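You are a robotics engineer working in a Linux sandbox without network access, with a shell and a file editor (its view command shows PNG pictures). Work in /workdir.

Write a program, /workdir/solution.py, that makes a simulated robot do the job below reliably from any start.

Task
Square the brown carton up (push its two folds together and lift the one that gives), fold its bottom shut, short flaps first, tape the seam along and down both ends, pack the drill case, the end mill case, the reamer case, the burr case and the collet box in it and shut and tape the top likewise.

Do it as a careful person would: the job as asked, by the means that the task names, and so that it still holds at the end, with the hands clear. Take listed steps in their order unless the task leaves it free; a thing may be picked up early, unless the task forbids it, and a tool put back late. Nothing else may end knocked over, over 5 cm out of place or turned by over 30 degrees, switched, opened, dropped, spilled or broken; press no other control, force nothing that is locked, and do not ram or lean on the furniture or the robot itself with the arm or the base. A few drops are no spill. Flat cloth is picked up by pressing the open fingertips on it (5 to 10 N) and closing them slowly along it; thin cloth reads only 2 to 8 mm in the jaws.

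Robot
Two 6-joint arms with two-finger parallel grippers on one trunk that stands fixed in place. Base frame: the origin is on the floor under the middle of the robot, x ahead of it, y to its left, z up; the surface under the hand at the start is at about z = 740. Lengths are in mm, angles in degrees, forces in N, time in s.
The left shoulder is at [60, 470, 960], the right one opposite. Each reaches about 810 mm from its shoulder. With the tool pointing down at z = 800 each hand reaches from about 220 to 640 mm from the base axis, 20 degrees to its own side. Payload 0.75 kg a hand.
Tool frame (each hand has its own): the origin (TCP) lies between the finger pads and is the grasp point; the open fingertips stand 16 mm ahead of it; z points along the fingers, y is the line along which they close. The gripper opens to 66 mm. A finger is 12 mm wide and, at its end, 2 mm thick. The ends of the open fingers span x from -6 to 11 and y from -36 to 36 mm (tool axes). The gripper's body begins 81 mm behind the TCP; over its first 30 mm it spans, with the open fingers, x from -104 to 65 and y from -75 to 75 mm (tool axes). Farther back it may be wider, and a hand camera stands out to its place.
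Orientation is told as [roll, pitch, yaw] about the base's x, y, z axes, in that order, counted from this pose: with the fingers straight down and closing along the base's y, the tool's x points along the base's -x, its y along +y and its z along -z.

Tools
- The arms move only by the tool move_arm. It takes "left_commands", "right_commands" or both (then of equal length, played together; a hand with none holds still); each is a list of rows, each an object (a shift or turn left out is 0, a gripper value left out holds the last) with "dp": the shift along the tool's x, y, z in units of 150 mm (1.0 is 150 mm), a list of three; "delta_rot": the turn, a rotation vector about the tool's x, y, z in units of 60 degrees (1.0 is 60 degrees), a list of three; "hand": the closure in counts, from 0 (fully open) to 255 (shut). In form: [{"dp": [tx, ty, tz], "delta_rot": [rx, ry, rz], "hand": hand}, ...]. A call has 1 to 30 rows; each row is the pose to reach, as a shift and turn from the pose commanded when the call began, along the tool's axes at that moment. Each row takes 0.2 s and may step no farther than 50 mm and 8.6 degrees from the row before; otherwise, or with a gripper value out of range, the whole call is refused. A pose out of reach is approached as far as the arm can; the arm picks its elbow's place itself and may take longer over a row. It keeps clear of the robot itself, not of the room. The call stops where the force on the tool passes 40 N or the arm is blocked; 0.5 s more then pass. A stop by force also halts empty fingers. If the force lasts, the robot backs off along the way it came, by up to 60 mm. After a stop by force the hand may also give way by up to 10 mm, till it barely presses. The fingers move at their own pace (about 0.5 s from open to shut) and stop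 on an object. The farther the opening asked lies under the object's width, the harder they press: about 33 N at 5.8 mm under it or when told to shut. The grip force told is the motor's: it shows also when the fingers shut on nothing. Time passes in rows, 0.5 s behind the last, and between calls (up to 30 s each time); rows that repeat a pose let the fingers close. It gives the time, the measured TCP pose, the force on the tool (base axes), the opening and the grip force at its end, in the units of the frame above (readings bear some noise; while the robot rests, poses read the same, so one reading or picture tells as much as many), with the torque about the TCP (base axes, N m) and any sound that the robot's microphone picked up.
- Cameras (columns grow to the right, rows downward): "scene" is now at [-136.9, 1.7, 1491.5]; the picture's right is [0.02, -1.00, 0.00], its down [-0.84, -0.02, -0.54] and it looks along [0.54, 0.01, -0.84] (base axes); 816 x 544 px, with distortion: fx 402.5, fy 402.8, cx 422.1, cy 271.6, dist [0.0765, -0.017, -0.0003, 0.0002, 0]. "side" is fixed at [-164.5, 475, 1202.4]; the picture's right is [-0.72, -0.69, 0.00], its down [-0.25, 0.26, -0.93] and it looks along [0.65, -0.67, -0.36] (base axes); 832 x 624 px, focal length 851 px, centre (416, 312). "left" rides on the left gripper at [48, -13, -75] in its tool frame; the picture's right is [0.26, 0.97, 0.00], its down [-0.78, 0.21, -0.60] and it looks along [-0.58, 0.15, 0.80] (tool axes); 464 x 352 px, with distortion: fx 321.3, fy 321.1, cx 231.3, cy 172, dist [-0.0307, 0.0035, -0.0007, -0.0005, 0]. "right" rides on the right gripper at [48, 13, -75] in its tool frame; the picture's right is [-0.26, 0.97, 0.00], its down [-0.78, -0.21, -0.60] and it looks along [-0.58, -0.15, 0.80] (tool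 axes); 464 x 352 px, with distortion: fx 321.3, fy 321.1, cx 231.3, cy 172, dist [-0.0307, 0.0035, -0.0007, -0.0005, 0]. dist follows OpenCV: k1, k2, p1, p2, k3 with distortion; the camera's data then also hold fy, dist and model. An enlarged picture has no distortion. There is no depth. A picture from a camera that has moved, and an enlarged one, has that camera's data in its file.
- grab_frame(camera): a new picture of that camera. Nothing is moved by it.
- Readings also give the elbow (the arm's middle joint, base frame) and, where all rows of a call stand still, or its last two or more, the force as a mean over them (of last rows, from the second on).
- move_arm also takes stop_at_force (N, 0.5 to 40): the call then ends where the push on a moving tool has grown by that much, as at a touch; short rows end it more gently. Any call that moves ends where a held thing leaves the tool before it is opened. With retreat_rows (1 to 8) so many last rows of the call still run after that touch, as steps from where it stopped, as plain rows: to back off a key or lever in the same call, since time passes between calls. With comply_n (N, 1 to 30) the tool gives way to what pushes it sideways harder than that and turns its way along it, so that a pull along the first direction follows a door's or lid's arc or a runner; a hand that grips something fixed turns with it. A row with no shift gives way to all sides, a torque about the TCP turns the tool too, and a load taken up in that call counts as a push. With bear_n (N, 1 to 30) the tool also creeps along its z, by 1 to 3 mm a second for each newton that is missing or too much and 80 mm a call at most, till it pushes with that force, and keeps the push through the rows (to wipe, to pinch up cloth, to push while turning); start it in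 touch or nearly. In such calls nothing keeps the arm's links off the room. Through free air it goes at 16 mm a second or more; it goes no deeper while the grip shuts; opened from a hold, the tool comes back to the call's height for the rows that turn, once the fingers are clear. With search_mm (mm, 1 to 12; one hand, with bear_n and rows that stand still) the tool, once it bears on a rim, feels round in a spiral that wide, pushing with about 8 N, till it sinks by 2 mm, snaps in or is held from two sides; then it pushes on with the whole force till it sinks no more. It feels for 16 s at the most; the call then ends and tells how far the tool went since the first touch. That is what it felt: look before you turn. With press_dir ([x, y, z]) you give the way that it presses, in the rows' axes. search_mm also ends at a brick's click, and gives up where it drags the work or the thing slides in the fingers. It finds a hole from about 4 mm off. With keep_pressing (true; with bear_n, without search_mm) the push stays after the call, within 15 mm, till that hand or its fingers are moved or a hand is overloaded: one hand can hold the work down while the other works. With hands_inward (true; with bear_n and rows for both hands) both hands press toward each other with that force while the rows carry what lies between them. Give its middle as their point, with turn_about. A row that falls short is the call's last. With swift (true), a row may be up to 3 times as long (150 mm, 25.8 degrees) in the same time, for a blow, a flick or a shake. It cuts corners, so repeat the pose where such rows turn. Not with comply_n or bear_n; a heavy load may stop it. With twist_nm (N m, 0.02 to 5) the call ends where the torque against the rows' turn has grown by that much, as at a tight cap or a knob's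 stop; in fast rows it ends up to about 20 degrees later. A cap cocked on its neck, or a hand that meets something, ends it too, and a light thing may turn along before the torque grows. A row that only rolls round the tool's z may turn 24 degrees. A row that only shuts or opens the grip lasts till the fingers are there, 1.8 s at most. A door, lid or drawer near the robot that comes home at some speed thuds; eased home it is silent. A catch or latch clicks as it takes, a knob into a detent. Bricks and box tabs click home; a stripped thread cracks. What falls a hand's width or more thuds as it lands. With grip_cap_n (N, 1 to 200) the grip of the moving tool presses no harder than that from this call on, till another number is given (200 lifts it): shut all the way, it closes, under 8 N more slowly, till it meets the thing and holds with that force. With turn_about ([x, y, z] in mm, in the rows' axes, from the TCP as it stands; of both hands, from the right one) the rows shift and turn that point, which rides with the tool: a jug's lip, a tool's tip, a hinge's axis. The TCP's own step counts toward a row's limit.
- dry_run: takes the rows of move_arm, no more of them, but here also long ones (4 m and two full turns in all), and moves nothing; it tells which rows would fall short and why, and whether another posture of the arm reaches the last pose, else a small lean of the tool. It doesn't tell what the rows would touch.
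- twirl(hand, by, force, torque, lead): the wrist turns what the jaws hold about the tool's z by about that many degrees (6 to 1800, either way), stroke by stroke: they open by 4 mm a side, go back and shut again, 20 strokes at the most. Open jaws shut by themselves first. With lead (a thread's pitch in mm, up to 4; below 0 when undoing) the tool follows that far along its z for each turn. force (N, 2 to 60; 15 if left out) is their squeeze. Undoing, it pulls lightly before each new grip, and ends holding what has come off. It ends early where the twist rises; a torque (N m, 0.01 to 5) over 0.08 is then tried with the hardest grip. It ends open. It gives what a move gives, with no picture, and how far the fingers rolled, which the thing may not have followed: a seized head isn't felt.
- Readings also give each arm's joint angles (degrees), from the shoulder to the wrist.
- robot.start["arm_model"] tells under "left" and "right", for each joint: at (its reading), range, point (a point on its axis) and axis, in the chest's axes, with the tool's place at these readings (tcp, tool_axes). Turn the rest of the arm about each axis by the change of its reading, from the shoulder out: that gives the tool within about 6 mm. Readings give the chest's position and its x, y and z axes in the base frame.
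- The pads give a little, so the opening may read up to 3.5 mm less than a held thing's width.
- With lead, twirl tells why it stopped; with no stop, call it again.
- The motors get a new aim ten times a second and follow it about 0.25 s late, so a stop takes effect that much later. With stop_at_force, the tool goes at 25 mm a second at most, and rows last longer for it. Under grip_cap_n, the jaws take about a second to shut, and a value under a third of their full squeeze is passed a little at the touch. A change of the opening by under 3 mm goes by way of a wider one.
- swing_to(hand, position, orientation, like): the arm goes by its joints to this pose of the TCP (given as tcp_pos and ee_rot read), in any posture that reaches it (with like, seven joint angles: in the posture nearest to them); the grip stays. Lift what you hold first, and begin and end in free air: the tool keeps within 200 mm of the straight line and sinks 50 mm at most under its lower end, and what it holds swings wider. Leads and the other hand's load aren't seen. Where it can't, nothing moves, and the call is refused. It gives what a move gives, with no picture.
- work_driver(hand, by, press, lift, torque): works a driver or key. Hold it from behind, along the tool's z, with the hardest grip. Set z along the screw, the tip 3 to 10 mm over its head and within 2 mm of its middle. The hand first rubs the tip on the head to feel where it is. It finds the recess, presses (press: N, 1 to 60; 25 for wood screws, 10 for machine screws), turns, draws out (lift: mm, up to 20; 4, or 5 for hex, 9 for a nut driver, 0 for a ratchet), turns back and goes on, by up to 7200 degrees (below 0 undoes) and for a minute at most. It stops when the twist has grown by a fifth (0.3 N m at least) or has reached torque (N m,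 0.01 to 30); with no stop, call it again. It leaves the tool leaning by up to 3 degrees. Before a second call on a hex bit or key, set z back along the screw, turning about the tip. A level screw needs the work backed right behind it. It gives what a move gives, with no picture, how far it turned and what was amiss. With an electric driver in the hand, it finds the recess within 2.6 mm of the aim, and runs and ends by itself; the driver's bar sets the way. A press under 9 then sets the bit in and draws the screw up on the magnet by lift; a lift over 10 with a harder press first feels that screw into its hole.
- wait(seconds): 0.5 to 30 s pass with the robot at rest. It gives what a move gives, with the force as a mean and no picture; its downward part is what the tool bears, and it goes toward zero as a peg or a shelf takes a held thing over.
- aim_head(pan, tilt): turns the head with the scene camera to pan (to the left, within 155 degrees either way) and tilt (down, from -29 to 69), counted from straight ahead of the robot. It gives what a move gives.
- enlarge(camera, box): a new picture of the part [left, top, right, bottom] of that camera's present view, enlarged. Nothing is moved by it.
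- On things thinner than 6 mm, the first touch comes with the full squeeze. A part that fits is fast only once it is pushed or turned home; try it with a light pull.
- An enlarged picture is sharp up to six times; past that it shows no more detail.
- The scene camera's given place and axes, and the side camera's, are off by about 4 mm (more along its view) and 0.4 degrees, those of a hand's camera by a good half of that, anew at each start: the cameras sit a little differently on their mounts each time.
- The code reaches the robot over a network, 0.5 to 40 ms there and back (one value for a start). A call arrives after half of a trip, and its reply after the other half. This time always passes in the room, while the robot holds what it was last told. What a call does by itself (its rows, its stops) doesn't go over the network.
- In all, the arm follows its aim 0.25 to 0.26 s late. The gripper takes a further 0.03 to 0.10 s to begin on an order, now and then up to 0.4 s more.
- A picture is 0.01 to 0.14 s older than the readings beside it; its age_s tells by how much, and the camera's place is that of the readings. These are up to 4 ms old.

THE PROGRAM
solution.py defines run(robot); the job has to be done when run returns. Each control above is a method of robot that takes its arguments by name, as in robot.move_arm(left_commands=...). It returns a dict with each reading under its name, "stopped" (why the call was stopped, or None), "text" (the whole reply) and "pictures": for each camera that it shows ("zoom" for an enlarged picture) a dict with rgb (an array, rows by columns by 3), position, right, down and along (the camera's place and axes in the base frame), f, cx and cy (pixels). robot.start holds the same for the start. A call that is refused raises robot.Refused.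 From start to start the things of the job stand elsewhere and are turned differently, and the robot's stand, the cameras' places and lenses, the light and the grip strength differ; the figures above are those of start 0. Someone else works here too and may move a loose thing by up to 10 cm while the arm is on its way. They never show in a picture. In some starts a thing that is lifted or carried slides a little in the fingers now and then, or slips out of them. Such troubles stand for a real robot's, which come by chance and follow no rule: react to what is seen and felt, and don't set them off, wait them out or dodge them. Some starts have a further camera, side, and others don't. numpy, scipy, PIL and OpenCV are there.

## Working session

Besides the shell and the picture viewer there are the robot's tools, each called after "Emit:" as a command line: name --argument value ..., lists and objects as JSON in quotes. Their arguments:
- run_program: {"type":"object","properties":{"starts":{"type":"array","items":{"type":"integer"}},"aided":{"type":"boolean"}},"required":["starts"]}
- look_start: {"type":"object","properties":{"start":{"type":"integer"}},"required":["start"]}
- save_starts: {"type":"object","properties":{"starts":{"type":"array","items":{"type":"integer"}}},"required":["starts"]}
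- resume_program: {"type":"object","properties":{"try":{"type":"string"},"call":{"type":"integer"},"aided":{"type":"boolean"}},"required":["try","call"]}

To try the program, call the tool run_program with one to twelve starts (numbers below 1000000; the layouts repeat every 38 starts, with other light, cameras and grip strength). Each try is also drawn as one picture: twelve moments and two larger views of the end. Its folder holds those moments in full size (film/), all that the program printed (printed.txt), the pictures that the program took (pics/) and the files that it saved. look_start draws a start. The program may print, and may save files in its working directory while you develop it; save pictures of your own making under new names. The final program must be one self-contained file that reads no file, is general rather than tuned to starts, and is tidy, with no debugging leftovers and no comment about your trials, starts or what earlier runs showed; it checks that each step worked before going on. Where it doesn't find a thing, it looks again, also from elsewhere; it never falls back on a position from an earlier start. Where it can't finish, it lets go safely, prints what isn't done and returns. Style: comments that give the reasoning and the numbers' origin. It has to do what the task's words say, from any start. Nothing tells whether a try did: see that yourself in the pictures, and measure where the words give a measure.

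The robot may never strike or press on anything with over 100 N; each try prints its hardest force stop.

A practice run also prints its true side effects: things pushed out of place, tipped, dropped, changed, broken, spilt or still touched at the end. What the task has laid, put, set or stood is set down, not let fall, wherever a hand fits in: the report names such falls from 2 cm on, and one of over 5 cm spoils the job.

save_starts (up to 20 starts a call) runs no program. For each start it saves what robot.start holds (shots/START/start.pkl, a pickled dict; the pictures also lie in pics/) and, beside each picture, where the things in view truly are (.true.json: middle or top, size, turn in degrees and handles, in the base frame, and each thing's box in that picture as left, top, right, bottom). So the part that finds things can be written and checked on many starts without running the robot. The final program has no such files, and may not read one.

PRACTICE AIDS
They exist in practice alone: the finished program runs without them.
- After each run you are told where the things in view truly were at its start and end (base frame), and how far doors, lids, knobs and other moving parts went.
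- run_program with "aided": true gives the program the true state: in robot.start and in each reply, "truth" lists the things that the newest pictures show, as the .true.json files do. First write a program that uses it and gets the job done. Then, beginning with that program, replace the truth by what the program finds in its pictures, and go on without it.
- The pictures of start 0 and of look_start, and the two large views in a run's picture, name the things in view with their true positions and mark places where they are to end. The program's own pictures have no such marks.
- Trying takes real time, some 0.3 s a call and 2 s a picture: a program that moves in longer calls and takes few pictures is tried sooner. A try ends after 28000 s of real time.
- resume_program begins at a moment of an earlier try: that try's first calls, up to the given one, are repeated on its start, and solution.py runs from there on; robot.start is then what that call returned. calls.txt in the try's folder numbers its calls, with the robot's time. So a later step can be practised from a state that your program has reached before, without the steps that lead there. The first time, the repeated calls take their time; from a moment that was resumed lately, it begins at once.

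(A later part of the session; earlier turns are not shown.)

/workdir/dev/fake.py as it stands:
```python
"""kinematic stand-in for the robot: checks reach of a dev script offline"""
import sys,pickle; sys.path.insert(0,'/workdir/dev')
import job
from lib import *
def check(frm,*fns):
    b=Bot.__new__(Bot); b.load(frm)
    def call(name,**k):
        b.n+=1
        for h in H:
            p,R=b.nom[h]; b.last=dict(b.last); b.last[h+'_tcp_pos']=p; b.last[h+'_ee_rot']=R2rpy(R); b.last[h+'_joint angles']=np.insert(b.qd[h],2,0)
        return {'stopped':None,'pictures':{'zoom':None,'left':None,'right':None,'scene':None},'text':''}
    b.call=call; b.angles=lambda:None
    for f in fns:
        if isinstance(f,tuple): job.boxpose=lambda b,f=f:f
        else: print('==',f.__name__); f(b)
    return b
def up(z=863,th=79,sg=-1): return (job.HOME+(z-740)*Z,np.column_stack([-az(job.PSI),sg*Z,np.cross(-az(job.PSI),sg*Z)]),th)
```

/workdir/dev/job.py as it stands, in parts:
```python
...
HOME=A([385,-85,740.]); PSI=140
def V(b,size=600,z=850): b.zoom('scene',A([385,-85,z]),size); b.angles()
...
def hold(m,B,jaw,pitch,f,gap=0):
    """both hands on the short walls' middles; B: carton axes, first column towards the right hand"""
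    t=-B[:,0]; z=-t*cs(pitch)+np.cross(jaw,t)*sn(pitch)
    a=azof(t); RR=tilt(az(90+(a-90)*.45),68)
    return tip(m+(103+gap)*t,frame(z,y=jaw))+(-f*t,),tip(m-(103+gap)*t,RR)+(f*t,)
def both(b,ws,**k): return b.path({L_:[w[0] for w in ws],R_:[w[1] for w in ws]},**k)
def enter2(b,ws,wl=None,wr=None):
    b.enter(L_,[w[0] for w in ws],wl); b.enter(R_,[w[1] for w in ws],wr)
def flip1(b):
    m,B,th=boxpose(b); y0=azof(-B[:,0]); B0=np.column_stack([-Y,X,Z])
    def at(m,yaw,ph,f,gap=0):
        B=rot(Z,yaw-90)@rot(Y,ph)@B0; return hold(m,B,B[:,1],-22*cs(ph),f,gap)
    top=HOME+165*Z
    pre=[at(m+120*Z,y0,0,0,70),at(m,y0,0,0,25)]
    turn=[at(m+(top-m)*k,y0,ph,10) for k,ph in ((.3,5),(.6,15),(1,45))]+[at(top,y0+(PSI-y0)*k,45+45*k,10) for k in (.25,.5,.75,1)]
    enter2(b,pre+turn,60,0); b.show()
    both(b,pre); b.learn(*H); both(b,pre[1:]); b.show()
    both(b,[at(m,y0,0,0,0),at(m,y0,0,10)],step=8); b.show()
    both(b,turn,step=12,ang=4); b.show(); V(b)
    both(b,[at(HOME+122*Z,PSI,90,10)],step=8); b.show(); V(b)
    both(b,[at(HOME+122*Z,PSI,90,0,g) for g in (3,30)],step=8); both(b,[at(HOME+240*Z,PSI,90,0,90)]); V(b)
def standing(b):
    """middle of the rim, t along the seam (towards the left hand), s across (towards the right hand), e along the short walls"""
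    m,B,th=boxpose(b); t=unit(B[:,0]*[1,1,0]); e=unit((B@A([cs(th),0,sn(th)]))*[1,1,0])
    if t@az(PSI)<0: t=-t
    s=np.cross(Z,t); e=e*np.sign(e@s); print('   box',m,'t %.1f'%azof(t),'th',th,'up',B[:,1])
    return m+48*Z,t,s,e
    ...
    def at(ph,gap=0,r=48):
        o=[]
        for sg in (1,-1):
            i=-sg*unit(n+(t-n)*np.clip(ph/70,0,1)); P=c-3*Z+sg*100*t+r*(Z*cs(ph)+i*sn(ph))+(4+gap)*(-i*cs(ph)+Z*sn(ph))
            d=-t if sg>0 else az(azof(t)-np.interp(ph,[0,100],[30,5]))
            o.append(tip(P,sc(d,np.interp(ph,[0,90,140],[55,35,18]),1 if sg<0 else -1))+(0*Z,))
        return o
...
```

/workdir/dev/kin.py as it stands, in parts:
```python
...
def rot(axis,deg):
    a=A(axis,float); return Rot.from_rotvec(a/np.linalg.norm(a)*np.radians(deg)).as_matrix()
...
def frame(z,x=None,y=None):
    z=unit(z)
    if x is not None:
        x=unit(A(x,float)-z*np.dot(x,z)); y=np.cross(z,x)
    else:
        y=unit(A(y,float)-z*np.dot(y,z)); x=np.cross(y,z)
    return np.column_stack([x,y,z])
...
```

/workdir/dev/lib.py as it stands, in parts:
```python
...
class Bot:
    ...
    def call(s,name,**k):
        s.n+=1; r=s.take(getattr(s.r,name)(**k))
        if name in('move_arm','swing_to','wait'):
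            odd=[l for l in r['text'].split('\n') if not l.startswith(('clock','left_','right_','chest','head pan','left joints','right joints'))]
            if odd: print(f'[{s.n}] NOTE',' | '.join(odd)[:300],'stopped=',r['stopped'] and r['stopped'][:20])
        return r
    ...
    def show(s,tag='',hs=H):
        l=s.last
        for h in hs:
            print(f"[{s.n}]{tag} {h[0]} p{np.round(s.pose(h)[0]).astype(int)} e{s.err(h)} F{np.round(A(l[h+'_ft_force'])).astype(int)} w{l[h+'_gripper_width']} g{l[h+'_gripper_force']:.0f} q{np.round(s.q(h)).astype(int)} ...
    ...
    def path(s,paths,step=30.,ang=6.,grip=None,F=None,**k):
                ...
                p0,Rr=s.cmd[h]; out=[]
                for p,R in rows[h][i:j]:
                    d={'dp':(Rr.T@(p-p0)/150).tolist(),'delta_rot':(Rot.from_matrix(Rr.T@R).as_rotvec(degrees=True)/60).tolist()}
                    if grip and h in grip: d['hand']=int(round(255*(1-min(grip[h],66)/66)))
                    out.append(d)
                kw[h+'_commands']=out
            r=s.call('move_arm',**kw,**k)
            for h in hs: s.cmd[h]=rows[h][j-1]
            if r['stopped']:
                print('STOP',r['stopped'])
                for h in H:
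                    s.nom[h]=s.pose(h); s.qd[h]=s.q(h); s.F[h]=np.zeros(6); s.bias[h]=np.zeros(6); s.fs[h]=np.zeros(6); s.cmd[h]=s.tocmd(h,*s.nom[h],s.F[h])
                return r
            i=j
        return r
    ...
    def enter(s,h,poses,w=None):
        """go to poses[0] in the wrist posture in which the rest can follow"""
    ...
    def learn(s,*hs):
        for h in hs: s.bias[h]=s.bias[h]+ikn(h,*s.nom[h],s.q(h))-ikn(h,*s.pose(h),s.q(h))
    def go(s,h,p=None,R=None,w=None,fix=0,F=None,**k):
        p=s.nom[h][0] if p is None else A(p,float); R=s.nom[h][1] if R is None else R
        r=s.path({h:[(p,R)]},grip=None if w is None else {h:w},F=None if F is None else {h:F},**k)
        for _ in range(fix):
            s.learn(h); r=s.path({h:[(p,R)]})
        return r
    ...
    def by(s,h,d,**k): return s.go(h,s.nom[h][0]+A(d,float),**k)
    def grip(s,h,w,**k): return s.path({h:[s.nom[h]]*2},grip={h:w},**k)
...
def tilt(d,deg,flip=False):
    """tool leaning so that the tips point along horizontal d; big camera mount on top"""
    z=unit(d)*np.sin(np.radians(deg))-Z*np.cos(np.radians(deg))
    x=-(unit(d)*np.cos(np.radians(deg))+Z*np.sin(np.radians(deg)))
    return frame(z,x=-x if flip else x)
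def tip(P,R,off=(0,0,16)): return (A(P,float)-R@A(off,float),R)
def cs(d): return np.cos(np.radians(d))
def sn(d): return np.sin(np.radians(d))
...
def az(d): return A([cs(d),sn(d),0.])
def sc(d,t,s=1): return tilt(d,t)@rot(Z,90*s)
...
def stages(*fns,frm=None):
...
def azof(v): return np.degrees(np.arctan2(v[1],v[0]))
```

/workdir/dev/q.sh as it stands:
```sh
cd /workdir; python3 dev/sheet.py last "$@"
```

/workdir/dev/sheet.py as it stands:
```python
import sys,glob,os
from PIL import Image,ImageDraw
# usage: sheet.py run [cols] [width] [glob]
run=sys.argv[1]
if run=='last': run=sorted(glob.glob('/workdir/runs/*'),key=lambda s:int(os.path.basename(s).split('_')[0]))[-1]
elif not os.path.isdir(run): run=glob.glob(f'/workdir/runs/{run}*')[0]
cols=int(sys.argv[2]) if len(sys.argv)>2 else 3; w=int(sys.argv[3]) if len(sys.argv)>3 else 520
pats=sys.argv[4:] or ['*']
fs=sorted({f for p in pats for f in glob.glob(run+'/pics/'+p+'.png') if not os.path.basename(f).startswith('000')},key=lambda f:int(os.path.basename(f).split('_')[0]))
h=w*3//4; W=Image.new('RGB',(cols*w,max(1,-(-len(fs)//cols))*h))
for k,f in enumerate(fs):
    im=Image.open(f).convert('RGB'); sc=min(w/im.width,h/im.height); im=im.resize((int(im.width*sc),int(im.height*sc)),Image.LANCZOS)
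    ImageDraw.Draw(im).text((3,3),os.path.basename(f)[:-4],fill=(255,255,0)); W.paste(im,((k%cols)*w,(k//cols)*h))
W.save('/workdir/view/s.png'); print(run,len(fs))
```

View /workdir/start0/pics/000_scene.png

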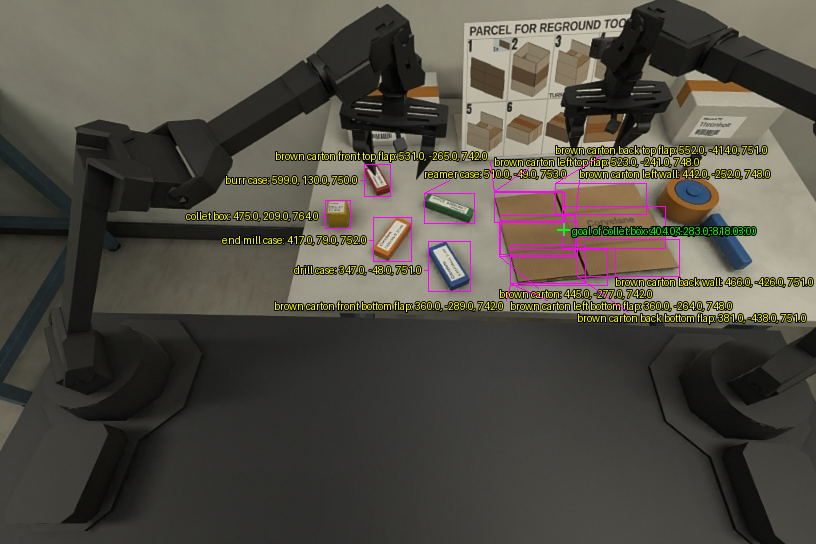

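```bash
cd /workdir; python3 - <<'E'
import re
s=open('dev/lib.py').read()
s=s.replace("""            if r['stopped']:
                print('STOP',r['stopped'])
                for h in H:""","""            if 'out of reach' in r['text']: r['stopped']='out of reach'
            if r['stopped']:
                print('STOP',r['stopped'])
                for h in H:""")
open('dev/lib.py','w').write(s)
s=open('dev/job.py').read()
s=s.replace("""both(b,[at(HOME+122*Z,PSI,90,0,g) for g in (3,30)],step=8); both(b,[at(HOME+240*Z,PSI,90,0,90)]); V(b)""",
"""both(b,[at(HOME+122*Z,PSI,90,0,g) for g in (3,20)],step=8)
    B=rot(Z,PSI-90)@rot(Y,90)@B0; t=az(PSI)
    both(b,[(tip(HOME+290*Z+140*t,frame(-t*cs(35)-Z*sn(35),y=B[:,1])),hold(HOME+290*Z,B,B[:,1],0,0,50)[1])]); V(b)""")
open('dev/job.py','w').write(s)
E
cat > solution.py <<'E'
import sys; sys.path.insert(0,'/workdir/dev')
from job import *
run=stages(flip1,shorts,frm='square')
E
cd dev; python3 -c "
from fake import *
check('square',job.flip1,up(),job.shorts)" 2>&1 | tail -30
```

```text
== flip1
   swing left direct -323 [-323.   22.] [ 24.  15. 112.  60.  50. -16.] [ 29.  24. 106. -91. -56.  56.]
[25] l p[411  90 943] e[0. 0. 0.] F[ 2 -2 -2] w0.1 g19 q[ 29  24 106 -91 -56  56] 
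[25] r p[ 400 -286  943] e[0. 0. 0.] F[ 2  1 -2] w0.1 g21 q[   0   14  123   75   74 -134] 
[27] l p[409  45 823] e[0. 0. 0.] F[ 2 -2 -2] w0.1 g19 q[ 34  43 100 -78 -53  39] 
[27] r p[ 401 -241  823] e[0. 0. 0.] F[ 2  1 -2] w0.1 g21 q[   7   35  121   88   67 -154] 
[28] l p[409  20 823] e[0. 0. 0.] F[ 2 -2 -2] w0.1 g19 q[ 37  45  96 -77 -51  41] 
[28] r p[ 402 -216  823] e[0. 0. 0.] F[ 2  1 -2] w0.1 g21 q[  11   35  120   91   65 -153] 
[30] l p[294  -9 905] e[0. 0. 0.] F[ 2 -2 -2] w0.1 g19 q[ 77  35 118  40 -68  73] 
[30] r p[ 470 -165  911] e[0. 0. 0.] F[ 2  1 -2] w0.1 g21 q[  16   42   80   68   84 -122] 
[32] l p[294  -9 862] e[0. 0. 0.] F[ 2 -2 -2] w0.1 g19 q[ 77  43 116  39 -73  76] 
[32] r p[ 470 -165  868] e[0. 0. 0.] F[ 2  1 -2] w0.1 g21 q[  16   46   80   68   82 -127] 
== shorts
   box [385. -85. 863.] t 140.0 th 79 up [-0. -0. -1.]
[40] l p[283   6 965] e[0. 0. 0.] F[ 2 -2 -2] w0.1 g19 q[ 75  12 111 104 -29   5] 
[40] r p[ 481 -180  965] e[0. 0. 0.] F[ 2  1 -2] w0.1 g21 q[ 16  33  77  56  82 -18] 
[42] l p[322 -35 956] e[0. 0. 0.] F[ 2 -2 -2] w0.1 g19 q[ 70  22  92 139 -32 -32] 
[42] r p[ 445 -137  956] e[0. 0. 0.] F[ 2  1 -2] w0.1 g21 q[ 25  34  72  45  84 -15] 
[44] l p[338 -46 925] e[0. 0. 0.] F[ 2 -2 -2] w0.1 g19 q[ 67  29  81 157 -40 -49] 
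[44] r p[ 431 -125  925] e[0. 0. 0.] F[ 2  1 -2] w0.1 g21 q[ 30  37  68  34  85 -18] 
[46] l p[337 -44 902] e[0. 0. 0.] F[ 2 -2 -2] w0.1 g19 q[ 65  35  72 167 -51 -58] 
[46] r p[ 433 -126  902] e[0. 0. 0.] F[ 2  1 -2] w0.1 g21 q[ 33  37  68  25  81 -17] 
[48] l p[332 -41 892] e[0. 0. 0.] F[ 2 -2 -2] w0.1 g19 q[ 65  37  69 170 -56 -61] 
[48] r p[ 437 -129  892] e[0. 0. 0.] F[ 2  1 -2] w0.1 g21 q[ 35  37  69  20  78 -15] 
```

Emit:
resume_program --try "021_start34" --call 22 --aided true

```text
start 34: the program ran to its end; ended at 86 s after 29 calls; force stops 0; side effects: none; picture: runs/025_start34/film.png
truly, at the start (base frame, mm): brown carton middle [416.0, -64.0, 742.0], turned -77.0 degrees; drill case middle [472.0, 144.0, 751.0], turned -87.0 degrees; brown carton inside top [375.0, -74.0, 818.0], turned -77.0 degrees; end mill case middle [502.0, 323.0, 752.0], turned -127.0 degrees; reamer case middle [638.0, 231.0, 753.0], turned 14.0 degrees; burr case middle [320.0, 191.0, 750.0], turned -66.0 degrees; collet box middle [614.0, 320.0, 764.0], turned -37.0 degrees; brown carton left bottom flap middle [330.0, -58.0, 748.0], turned to 0.0 degrees (shut 90.0, open 0.0); brown carton front bottom flap middle [332.0, -84.0, 742.0], turned to 0.0 degrees (shut 90.0, open 0.0); brown carton back bottom flap middle [366.0, -230.0, 751.0], turned to 0.0 degrees (shut 90.0, open 0.0); brown carton left wall middle [411.0, -40.0, 748.0], turned to 2.0 degrees (shut 90.0, open 0.0); brown carton back wall middle [450.0, -210.0, 751.0], turned to 178.0 degrees (shut 90.0, open 0.0); brown carton left top flap middle [491.0, -21.0, 748.0], turned to 0.0 degrees (shut 90.0, open 0.0); brown carton front top flap middle [500.0, -45.0, 742.0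], turned to 0.0 degrees (shut 90.0, open 0.0); brown carton back top flap middle [534.0, -191.0, 751.0], turned to 0.0 degrees (shut 90.0, open 0.0)
truly, at the end (base frame, mm): brown carton middle [330.0, -146.0, 864.0], turned -41.0 degrees; drill case middle [472.0, 144.0, 751.0], turned -87.0 degrees; brown carton inside top [380.0, -88.0, 906.0], turned -41.0 degrees; end mill case middle [502.0, 323.0, 752.0], turned -127.0 degrees; reamer case middle [638.0, 231.0, 753.0], turned 14.0 degrees; burr case middle [320.0, 191.0, 750.0], turned -66.0 degrees; collet box middle [614.0, 320.0, 764.0], turned -37.0 degrees; brown carton left bottom flap middle [331.0, -47.0, 925.0], turned to 63.4 degrees (shut 90.0, open 0.0); brown carton right bottom flap middle [437.0, -135.0, 928.0], turned to 58.0 degrees (shut 90.0, open 0.0); brown carton front bottom flap middle [330.0, -147.0, 950.0], turned to -1.5 degrees (shut 90.0, open 0.0); brown carton left wall middle [306.0, -24.0, 864.0], turned to 87.2 degrees (shut 90.0, open 0.0); brown carton back bottom flap middle [436.0, -34.0, 950.0], turned to -1.4 degrees (shut 90.0, open 0.0); brown carton right wall middle [460.0, -157.0, 864.0], turned to 87.2 degrees (shut 90.0, open 0.0); brown carton back wall middle [436.0, -34.0, 864.0], turned to 92.8 degrees (shut 90.0, open 0.0); brown carton left top flap middle [306.0, -24.0, 782.0], turned to 0.0 degrees (shut 90.0, open 0.0); brown carton right top flap middle [460.0, -157.0, 782.0], turned to -0.0 degrees (shut 90.0, open 0.0)
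truly, parts that move: brown carton left bottom flap turns from 90 (shut) to 0 (open) degrees: 0 at the start, 0 to 123.3 on the way, 63.4 at the end; brown carton front bottom flap turns from 90 (shut) to 0 (open) degrees: 0 at the start, -3.6 to 0.1 on the way, -1.5 at the end; brown carton back bottom flap turns from 90 (shut) to 0 (open) degrees: 0 at the start, -3.4 to 0 on the way, -1.4 at the end; brown carton left wall turns from 90 (shut) to 0 (open) degrees: 2 at the start, 2 to 91.9 on the way, 87.2 at the end; brown carton back wall turns from 90 (shut) to 0 (open) degrees: 178 at the start, 88.1 to 178 on the way, 92.8 at the end; brown carton left top flap turns from 90 (shut) to 0 (open) degrees: 0 at the start, 0 to 0 on the way, 0 at the end; brown carton front top flap turns from 90 (shut) to 0 (open) degrees: 0 at the start, 0 to 0.6 on the way, 0.6 at the end; brown carton back top flap turns from 90 (shut) to 0 (open) degrees: 0 at the start, 0 to 0 on the way, 0 at the end
```

```bash
cd /workdir; cat view/log.txt; sh dev/q.sh 3 480
```

```text
== flip1
   swing left direct -323 [-323.   22.] [ 24.  15. 112.  60.  50. -16.] [ 29.  24. 106. -91. -56.  56.]
[25] l p[409  92 939] e[-2.2  1.8 -3.6] F[ 2 -1 -3] w60.4 g0 q[ 29  24 106 -92 -56  56] 
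[25] r p[ 401 -285  942] e[ 1.2  0.4 -1.1] F[-4  1  2] w0.0 g21 q[   0   14  123   76   73 -135] 
[27] l p[411  45 822] e[ 1.2  0.1 -0.9] F[-3  4  2] w60.4 g0 q[ 34  44 100 -77 -53  39] 
[27] r p[ 402 -241  821] e[ 1.3 -0.4 -1.7] F[-4  0  1] w0.0 g22 q[   7   35  121   88   67 -154] 
[28] l p[411  20 823] e[ 2.3 -0.2  0.4] F[ 0 13  2] w60.4 g0 q[ 37  45  96 -76 -51  41] 
[28] r p[ 407 -218  824] e[ 5.1 -1.7  0.7] F[ -1 -12   2] w0.0 g21 q[  11   35  120   92   65 -153] 
[30] l p[293 -11 906] e[-0.6 -2.6  1.2] F[-6  9  4] w60.5 g0 q[ 77  35 117  40 -68  73] 
[30] r p[ 469 -165  914] e[-0.2 -0.2  3. ] F[ 0 -6  1] w0.0 g22 q[  16   42   80   67   85 -122] 
   T [334.0, -150.0, 916.0] -41.0 89 btf=0 bw=88.7 ftf=0.6 lbf=0 ltf=0 lw=91.3 rbf=0 rtf=-0 rw=91.3 
[32] l p[293 -11 864] e[-0.9 -2.7  2.2] F[-8 10  4] w60.5 g1 q[ 77  42 115  39 -72  77] 
[32] r p[ 468 -165  869] e[-1.8  0.   1. ] F[ 2 -8  0] w0.0 g22 q[  16   47   80   68   83 -126] 
   T [334.0, -150.0, 873.0] -41.0 89 btf=0 bw=88.1 ftf=0.6 lbf=0 ltf=0 lw=91.9 rbf=0 rtf=-0 rw=91.9 
   T [329.0, -141.0, 864.0] -40.0 90 bbf=0 bw=95 fbf=0.1 lbf=0 ltf=0 lw=85 rbf=0 rtf=-0 rw=85 
SAVED flip1 at call 36
== shorts
   box [383.5 -87.  864. ] t 139.7 th 85.0 up [-0. -0. -1.]
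[40] l p[282   2 966] e[ 1.2 -1.2  0.1] F[-1  5  0] w0.0 g19 q[ 75  12 110 105 -29   5] 
[40] r p[ 480 -180  966] e[-1.   0.9 -0.3] F[ 8  3 -2] w0.0 g22 q[ 16  32  77  56  82 -18] 
   T [329.0, -141.0, 864.0] -40.0 90 bbf=0 bw=95 fbf=0.1 lbf=0 ltf=0 lw=85 rbf=0 rtf=-0 rw=85 
[42] l p[311 -43 965] e[-10.6  -7.3   7.8] F[-5  8  4] w0.0 g19 q[ 71  21  91 141 -32 -34] 
[42] r p[ 457 -155  965] e[ 14.3 -14.2   7.5] F[-4 -6  1] w0.0 g22 q[ 22  32  73  45  83 -16] 
   T [329.0, -148.0, 864.0] -39.0 90 bbf=-1.6 bw=99.1 fbf=-1.8 lbf=26.5 ltf=0 lw=80.9 rbf=25 rtf=-0 rw=80.9 
[44] l p[334 -55 942] e[-2.5 -7.7 15.9] F[-2  6  7] w0.0 g20 q[ 67  29  79 157 -40 -50] 
[44] r p[ 436 -131  941] e[ 6.8 -3.3 14.7] F[-5 -5  7] w0.0 g21 q[ 29  35  68  35  85 -18] 
   T [333.0, -148.0, 864.0] -40.0 90 bbf=-3.4 bw=94.1 fbf=-3.6 lbf=67.1 ltf=0 lw=85.9 rbf=66.2 rtf=-0 rw=85.9 
[46] l p[337 -52 913] e[ 1.3 -6.4 10.2] F[-1  4  2] w0.0 g19 q[ 65  35  71 168 -51 -60] 
[46] r p[ 430 -125  912] e[-1.3  3.4  8.5] F[1 2 2] w0.0 g21 q[ 34  36  69  25  81 -17] 
   T [333.0, -148.0, 864.0] -41.0 90 bbf=-1.5 bw=92.4 fbf=-1.5 lbf=106.4 ltf=0 lw=87.6 rbf=101.4 rtf=-0 rw=87.6 
[48] l p[332 -48 903] e[ 1.  -5.6  9.6] F[1 3 3] w0.0 g20 q[ 65  37  68 171 -56 -62] 
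[48] r p[ 432 -126  901] e[-3.2  5.5  7.9] F[2 4 3] w0.0 g21 q[ 35  36  70  20  78 -15] 
   T [332.0, -147.0, 864.0] -41.0 90 bbf=-1.5 bw=92.7 fbf=-1.5 lbf=123.3 ltf=0 lw=87.3 rbf=115.3 rtf=-0 rw=87.3 
   T [330.0, -146.0, 864.0] -41.0 90 bbf=-1.4 bw=92.8 fbf=-1.5 lbf=63.4 ltf=0 lw=87.2 rbf=58 rtf=-0 rw=87.2 
SAVED shorts at call 51
/workdir/runs/025_start34 10
```

View /workdir/view/s.png

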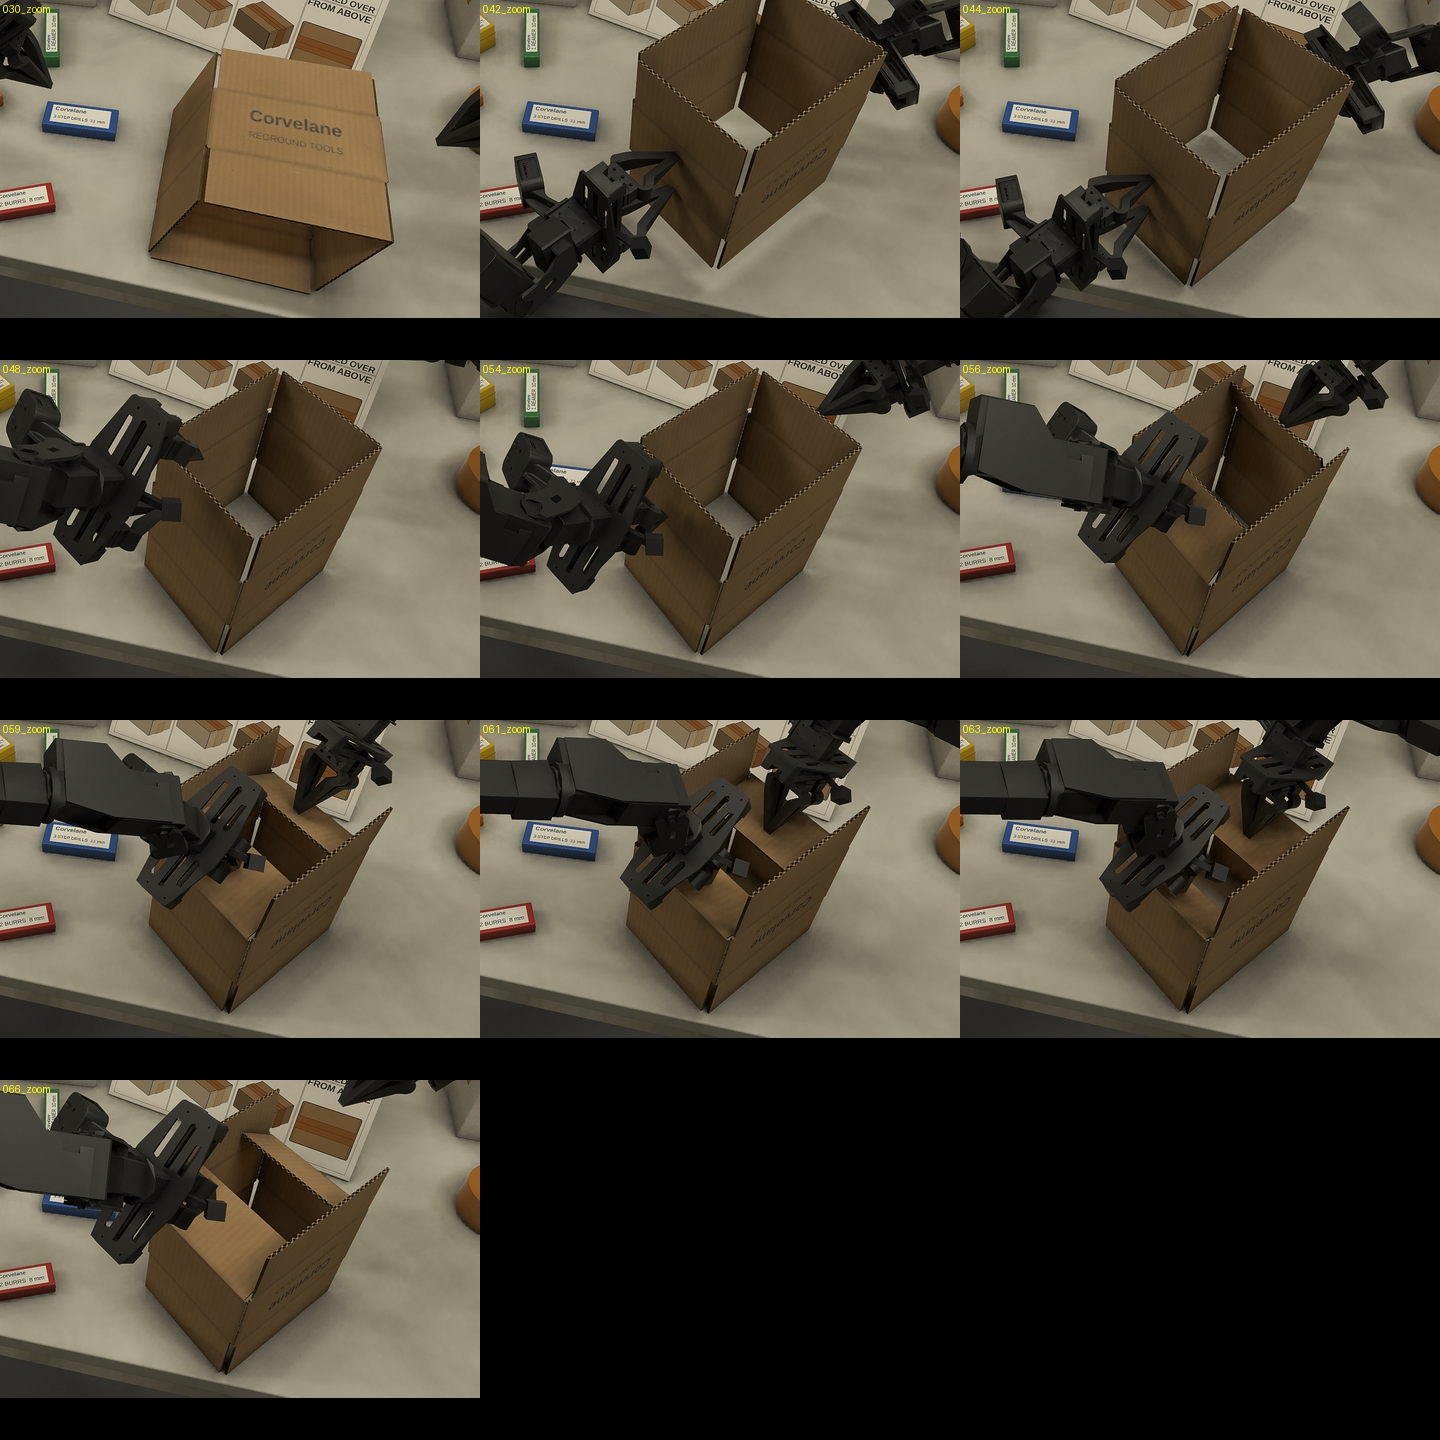

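```bash
cd /workdir; cat >> dev/job.py <<'E'
def ltool(t,roll,pitch=47,daz=-25):
    """left tool from the seam's left end; roll 0: jaws level"""
    return tilt(-az(azof(t)+daz),90-pitch)@rot(Z,roll)
def longs(b):
    c,t,s,e=standing(b); b.mem['c']=(c,t,s)
    def spot(sg,tt,ph,gap,r): return c+tt*t+sg*76*s+r*(Z*cs(ph)-sg*s*sn(ph))+(2+gap)*(sg*s*cs(ph)+Z*sn(ph))
    R0_=ltool(t,0); sy=-np.sign(R0_[:,1]@s); sr=np.sign((ltool(t,90)[:,1]*-sy)[2])
    def at(ph,gap=0,f=0,roll=None,dr=0):
        RL=ltool(t,sr*(np.interp(ph,[0,90],[100,60]) if roll is None else roll))
        RR=sc(-s,np.interp(ph,[0,90],[58,40]))
        return (tip(spot(-1,25,ph,gap,50+dr),RL,(0,sy*31,16))+(f*(s*cs(ph)-Z*sn(ph)),), tip(spot(1,-5,ph,gap,50+dr),RR)+(f*(-s*cs(ph)-Z*sn(ph)),))
    pre=[at(0,50,dr=90),at(0,20)]; ws=[at(p,0,4) for p in range(0,91,15)]
    b.by(L_,60*Z); 
    enter2(b,pre+ws+[at(90,roll=0)],60,0); both(b,pre); b.learn(*H); both(b,pre[1:]); b.show(); V(b)
    for i,j in ((0,2),(2,3),(3,5),(5,7)): both(b,ws[i:j],step=6); b.show(); V(b)
    b.path({L_:[at(90,0,8,r)[0] for r in (40,20,0)]},ang=4); b.show(); V(b)
    b.by(R_,80*Z+40*s,F=0*Z); b.show(); V(b)
E
cat > solution.py <<'E'
import sys; sys.path.insert(0,'/workdir/dev')
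from job import *
run=stages(longs,frm='shorts')
E
cd dev; python3 -c "
from fake import *
check('shorts',up(),job.longs)" 2>&1 | tail -30
```

```text
Traceback (most recent call last):
  File "<string>", line 3, in <module>
    check('shorts',up(),job.longs)
    ~~~~~^^^^^^^^^^^^^^^^^^^^^^^^^
  File "/workdir/dev/fake.py", line 15, in check
    else: print('==',f.__name__); f(b)
                                  ~^^^
  File "/workdir/dev/job.py", line 83, in longs
    enter2(b,pre+ws+[at(90,roll=0)],60,0); both(b,pre); b.learn(*H); both(b,pre[1:]); b.show(); V(b)
                                           ~~~~^^^^^^^
  File "/workdir/dev/job.py", line 33, in both
    def both(b,ws,**k): return b.path({L_:[w[0] for w in ws],R_:[w[1] for w in ws]},**k)
                               ~~~~~~^^^^^^^^^^^^^^^^^^^^^^^^^^^^^^^^^^^^^^^^^^^^^^^^^^^
  File "/workdir/dev/lib.py", line 55, in path
    rows[h]+=[s.tocmd(h,cur[h][0]+(p-cur[h][0])*j/m,cur[h][1]@Rot.from_rotvec(rv*j/m).as_matrix(),cf[h]+(nf[h]-cf[h])*j/m) for j in range(1,m+1)]
              ~~~~~~~^^^^^^^^^^^^^^^^^^^^^^^^^^^^^^^^^^^^^^^^^^^^^^^^^^^^^^^^^^^^^^^^^^^^^^^^^^^^^^^^^^^^^^^^^^^^^^^^^^^^^
  File "/workdir/dev/lib.py", line 41, in tocmd
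    if ik(h,p,R)[1]<0 or (q<LIM[:,0]).any() or (q>LIM[:,1]).any() or np.abs(q-s.qd[h]).max()>40: raise ValueError(f'reach {h} {p} {q} slack {ik(h,p,R)[1]:.0f}')
                                                                                                 ^^^^^^^^^^^^^^^^^^^^^^^^^^^^^^^^^^^^^^^^^^^^^^^^^^^^^^^^^^^^^^^
ValueError: reach right [ 312.3 -179.4  992. ] [ 48.3 -17.8 141.4 -42.7  -2.2 131.8] slack 350
== longs
   box [385. -85. 863.] t 140.0 th 79 up [-0. -0. -1.]
   swing left direct -325 [  25. -325.] [ 72.   9.  86. 147. -46. -43.] [44. 23. 64. 18. 53. 73.]
```

```bash
cd /workdir; sed -i 's/RR=sc(-s,np.interp(ph,\[0,90\],\[58,40\]))/RR=sc(-s,np.interp(ph,[0,90],[36,30]))/' dev/job.py
cd dev; python3 -c "
from fake import *
check('shorts',up(),job.longs)" 2>&1 | tail -30
```

```text
== longs
   box [385. -85. 863.] t 140.0 th 79 up [-0. -0. -1.]
   swing left direct -325 [  25. -325.] [ 72.   9.  86. 147. -46. -43.] [44. 23. 64. 18. 53. 73.]
[57] l p[439  -2 994] e[0. 0. 0.] F[ 3 -7  0] w0.0 g20 q[47 25 78 20 37 71] 
[57] r p[ 320 -170  974] e[0. 0. 0.] F[ 2  1 -4] w0.0 g21 q[ 49 -10 125   2  28  87] 
[59] l p[414 -29 993] e[0. 0. 0.] F[ 3 -7  0] w0.0 g20 q[52 26 76 15 36 71] 
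[59] r p[ 341 -145  973] e[0. 0. 0.] F[ 2  1 -4] w0.0 g21 q[ 49  -3 118   1  30  88] 
[61] l p[403 -40 988] e[0. 0. 0.] F[ 3 -7  0] w0.0 g20 q[54 27 76 14 35 67] 
[61] r p[ 349 -135  969] e[0. 0. 0.] F[ 2  1 -4] w0.0 g21 q[ 49   0 115   1  31  88] 
[63] l p[384 -57 970] e[0. 0. 0.] F[ 3 -7  0] w0.0 g20 q[57 28 77 11 32 58] 
[63] r p[ 362 -121  951] e[0. 0. 0.] F[ 2  1 -4] w0.0 g21 q[ 49   5 111   1  32  88] 
[65] l p[372 -63 943] e[0. 0. 0.] F[ 3 -7  0] w0.0 g20 q[58 30 80 10 28 46] 
[65] r p[ 367 -114  927] e[0. 0. 0.] F[ 2  1 -4] w0.0 g21 q[ 49   9 110   1  31  88] 
[67] l p[350 -52 925] e[0. 0. 0.] F[ 3 -7  0] w0.0 g20 q[ 60  27  88  10  22 -13] 
[67] r p[ 367 -114  927] e[0. 0. 0.] F[ 2  1 -4] w0.0 g21 q[ 49   9 110   1  31  88] 
[69] l p[350 -52 925] e[0. 0. 0.] F[ 3 -7  0] w0.0 g20 q[ 60  27  88  10  22 -13] 
[69] r p[ 341 -145 1007] e[0. 0. 0.] F[ 2  1 -4] w0.0 g21 q[ 49  -3 110   1  44  88] 
```

Emit:
resume_program --try "025_start34" --call 51 --aided true

```text
start 34: the program ran to its end; ended at 109 s after 19 calls; force stops 0; side effects: pk carton back bottom is still touched; picture: runs/026_start34/film.png
truly, at the start (base frame, mm): brown carton middle [416.0, -64.0, 742.0], turned -77.0 degrees; drill case middle [472.0, 144.0, 751.0], turned -87.0 degrees; brown carton inside top [375.0, -74.0, 818.0], turned -77.0 degrees; end mill case middle [502.0, 323.0, 752.0], turned -127.0 degrees; reamer case middle [638.0, 231.0, 753.0], turned 14.0 degrees; burr case middle [320.0, 191.0, 750.0], turned -66.0 degrees; collet box middle [614.0, 320.0, 764.0], turned -37.0 degrees; brown carton left bottom flap middle [330.0, -58.0, 748.0], turned to 0.0 degrees (shut 90.0, open 0.0); brown carton front bottom flap middle [332.0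, -84.0, 742.0], turned to 0.0 degrees (shut 90.0, open 0.0); brown carton back bottom flap middle [366.0, -230.0, 751.0], turned to 0.0 degrees (shut 90.0, open 0.0); brown carton left wall middle [411.0, -40.0, 748.0], turned to 2.0 degrees (shut 90.0, open 0.0); brown carton back wall middle [450.0, -210.0, 751.0], turned to 178.0 degrees (shut 90.0, open 0.0); brown carton left top flap middle [491.0, -21.0, 748.0], turned to 0.0 degrees (shut 90.0, open 0.0); brown carton front top flap middle [500.0, -45.0, 742.0], turned to 0.0 degrees (shut 90.0, open 0.0); brown carton back top flap middle [534.0, -191.0, 751.0], turned to 0.0 degrees (shut 90.0, open 0.0)
truly, at the end (base frame, mm): brown carton middle [358.0, -124.0, 864.0], turned -37.0 degrees; drill case middle [472.0, 144.0, 751.0], turned -87.0 degrees; brown carton inside top [405.0, -63.0, 906.0], turned -37.0 degrees; end mill case middle [502.0, 323.0, 752.0], turned -127.0 degrees; reamer case middle [638.0, 231.0, 753.0], turned 14.0 degrees; burr case middle [320.0, 191.0, 750.0], turned -66.0 degrees; collet box middle [614.0, 320.0, 764.0], turned -37.0 degrees; brown carton back bottom flap middle [453.0, -5.0, 950.0], turned to 2.2 degrees (shut 90.0, open 0.0); brown carton front bottom flap middle [359.0, -123.0, 950.0], turned to 1.4 degrees (shut 90.0, open 0.0); brown carton back wall middle [454.0, -4.0, 864.0], turned to 91.3 degrees (shut 90.0, open 0.0); brown carton left bottom flap middle [352.0, -23.0, 925.0], turned to 63.4 degrees (shut 90.0, open 0.0); brown carton right bottom flap middle [462.0, -106.0, 929.0], turned to 57.3 degrees (shut 90.0, open 0.0); brown carton left wall middle [326.0, -2.0, 864.0], turned to 88.7 degrees (shut 90.0, open 0.0); brown carton right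 wall middle [487.0, -126.0, 864.0], turned to 88.7 degrees (shut 90.0, open 0.0); brown carton back top flap middle [454.0, -4.0, 778.0], turned to -0.1 degrees (shut 90.0, open 0.0); brown carton left top flap middle [326.0, -2.0, 782.0], turned to 0.0 degrees (shut 90.0, open 0.0)
truly, parts that move: brown carton left bottom flap turns from 90 (shut) to 0 (open) degrees: 0 at the start, 0 to 123.6 on the way, 63.4 at the end; brown carton front bottom flap turns from 90 (shut) to 0 (open) degrees: 0 at the start, -3.8 to 5.3 on the way, 1.4 at the end; brown carton back bottom flap turns from 90 (shut) to 0 (open) degrees: 0 at the start, -3.5 to 4.5 on the way, 2.2 at the end; brown carton left wall turns from 90 (shut) to 0 (open) degrees: 2 at the start, 2 to 92.6 on the way, 88.7 at the end; brown carton back wall turns from 90 (shut) to 0 (open) degrees: 178 at the start, 87.5 to 178 on the way, 91.3 at the end; brown carton left top flap turns from 90 (shut) to 0 (open) degrees: 0 at the start, 0 to 0 on the way, 0 at the end; brown carton front top flap turns from 90 (shut) to 0 (open) degrees: 0 at the start, -4.6 to 1 on the way, 1 at the end; brown carton back top flap turns from 90 (shut) to 0 (open) degrees: 0 at the start, -0.2 to 7.6 on the way, -0.1 at the end
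```

```bash
cd /workdir; cat view/log.txt; sh dev/q.sh 4 400 '06[7-9]*' '0[7-9]*'
```

```text
== longs
   box [383.  -90.3 864. ] t 139.3 th 87.2 up [-0. -0. -1.]
   swing left direct -325 [  25. -325.] [ 72.   9.  86. 147. -46. -43.] [44. 24. 62. 18. 54. 73.]
[57] l p[437  -7 990] e[-0.5  0.8 -4.5] F[-2  4  1] w60.2 g0 q[48 26 76 20 38 71] 
[57] r p[ 316 -175  975] e[-0.2  0.1  0.1] F[0 1 3] w0.0 g21 q[ 49 -11 126   1  29  89] 
   T [330.0, -146.0, 864.0] -41.0 90 bbf=-1.5 btf=0.9 bw=93 fbf=-1.5 ftf=-0.1 lbf=63.5 lw=87 rbf=57.3 rw=87 
[59] l p[431 -21 992] e[18.1 14.  -1.3] F[ 0 13  2] w60.8 g0 q[50 27 75 15 38 69] 
[59] r p[ 337 -152  974] e[-1.2 -2.7  0.1] F[-10 -13   2] w0.0 g21 q[ 49  -5 120   1  30  88] 
   T [336.0, -144.0, 864.0] -35.0 90 bbf=4.5 btf=3.8 bw=90.4 fbf=5.3 ftf=-0.2 lbf=63.5 lw=89.6 rbf=57.3 rw=89.6 
[61] l p[441 -18 990] e[39.  27.5  1.2] F[ 2 18  7] w61.2 g2 q[50 28 74 13 37 65] 
[61] r p[ 345 -145  970] e[-1.3 -4.7  0. ] F[-13 -16   7] w0.0 g22 q[ 49  -2 117   1  31  88] 
   T [343.0, -136.0, 864.0] -37.0 90 bbf=4.5 btf=7.6 bw=90.3 fbf=5.3 ftf=-4.6 lbf=63.5 lw=89.7 rbf=57.4 rw=89.7 
[63] NOTE stops so far: 1 | stopped in row 6 (left hand): the arm was blocked; the commanded pose is now the measured one stopped= stopped in row 6 (le
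STOP stopped in row 6 (left hand): the arm was blocked; the commanded pose is now the measured one
[63] l p[452 -13 987] e[0. 0. 0.] F[1 1 0] w60.2 g0 q[49 28 75 10 34 57] 
[63] r p[ 354 -137  955] e[0. 0. 0.] F[3 2 0] w0.0 g22 q[ 49   2 114   0  32  89] 
   T [355.0, -127.0, 864.0] -38.0 90 bbf=3.7 btf=0 bw=90.4 fbf=2.9 ftf=-0.8 lbf=63.4 lw=89.6 rbf=57.3 rw=89.6 
[65] NOTE stops so far: 2 | stopped in row 16 (left hand): the arm was blocked; the commanded pose is now the measured one stopped= stopped in row 16 (l
STOP stopped in row 16 (left hand): the arm was blocked; the commanded pose is now the measured one
[65] l p[457 -11 973] e[0. 0. 0.] F[ 4 -2 -1] w60.2 g0 q[49 29 76 10 32 50] 
[65] r p[ 358 -131  939] e[0. 0. 0.] F[0 0 1] w0.0 g21 q[ 48   5 113   1  32  89] 
   T [360.0, -121.0, 864.0] -37.0 90 bbf=2.4 btf=2.3 bw=91.5 fbf=2 ftf=-1.3 lbf=63.4 lw=88.5 rbf=57.3 rw=88.5 
[67] NOTE stops so far: 3 | stopped in row 10 (left hand): the arm was blocked; the commanded pose is now the measured one stopped= stopped in row 10 (l
STOP stopped in row 10 (left hand): the arm was blocked; the commanded pose is now the measured one
[67] l p[439 -14 943] e[0. 0. 0.] F[ 1 -2  2] w60.1 g0 q[51 29 81  8 28 27] 
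[67] r p[ 357 -134  938] e[0. 0. 0.] F[-1 -2  0] w0.0 g21 q[ 48   5 113   0  33  89] 
   T [358.0, -124.0, 864.0] -37.0 90 bbf=2.4 btf=-0.2 bw=91.2 fbf=1.9 ftf=1 lbf=63.4 lw=88.8 rbf=57.3 rw=88.8 
[69] NOTE stops so far: 3 stopped= None
[69] l p[439 -14 943] e[0.2 0.2 0. ] F[ 2 -1  1] w60.1 g0 q[51 29 81  8 28 26] 
[69] r p[ 333 -162 1014] e[ 2.1  2.6 -3.8] F[ 1  1 -3] w0.0 g22 q[ 48  -7 111   0  46  88] 
   T [358.0, -124.0, 864.0] -37.0 90 bbf=2.2 btf=-0.1 bw=91.3 fbf=1.4 lbf=63.4 ltf=0 lw=88.7 rbf=57.3 rw=88.7 
SAVED longs at call 70
/workdir/runs/026_start34 8
```

View /workdir/view/s.png

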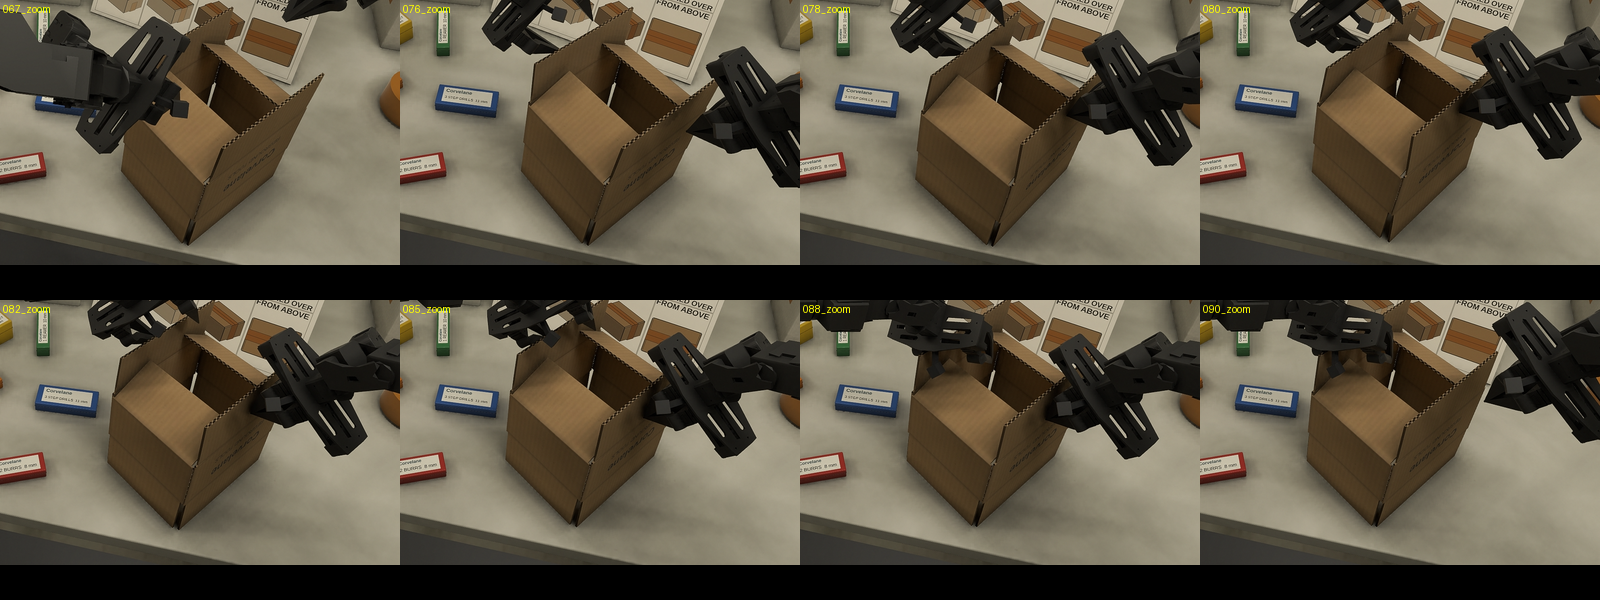

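```bash
cd /workdir; cat > solution.py <<'E'
import sys; sys.path.insert(0,'/workdir/dev')
from job import *
def t(b):
    c,t,s,e=standing(b); b.by(L_,60*Z+60*Y)
    R=frame(-Z,x=-s*np.sign(s@X)); W=c-102*t
    P=lambda inn,h,w: tip(W+(inn-w/2)*t+h*Z,R)
    b.enter(R_,[P(35,110,45),P(35,-40,45)],45); b.go(R_,*P(35,45,45),fix=1)
    b.go(R_,*P(35,-40,45),step=6); b.show('',[R_]); V(b)
    b.go(R_,*P(35,60,45)); V(b)
    b.go(R_,*P(35,-40,45),step=6); b.call('wait',seconds=20); V(b)
    b.go(R_,*P(35,60,45)); V(b)
    b.go(R_,*P(35,-40,45),step=6)
    for w in (30,18,8):
        b.go(R_,*P(w-3,-40,w),w=w,grip_cap_n=15); b.grip(R_,w); b.show('',[R_]); V(b)
    b.go(R_,*P(35,-40,45),w=45);b.go(R_,*P(35,90,45)); V(b)
run=stages(t,frm='shorts')
E
```

```text
(no output)
```

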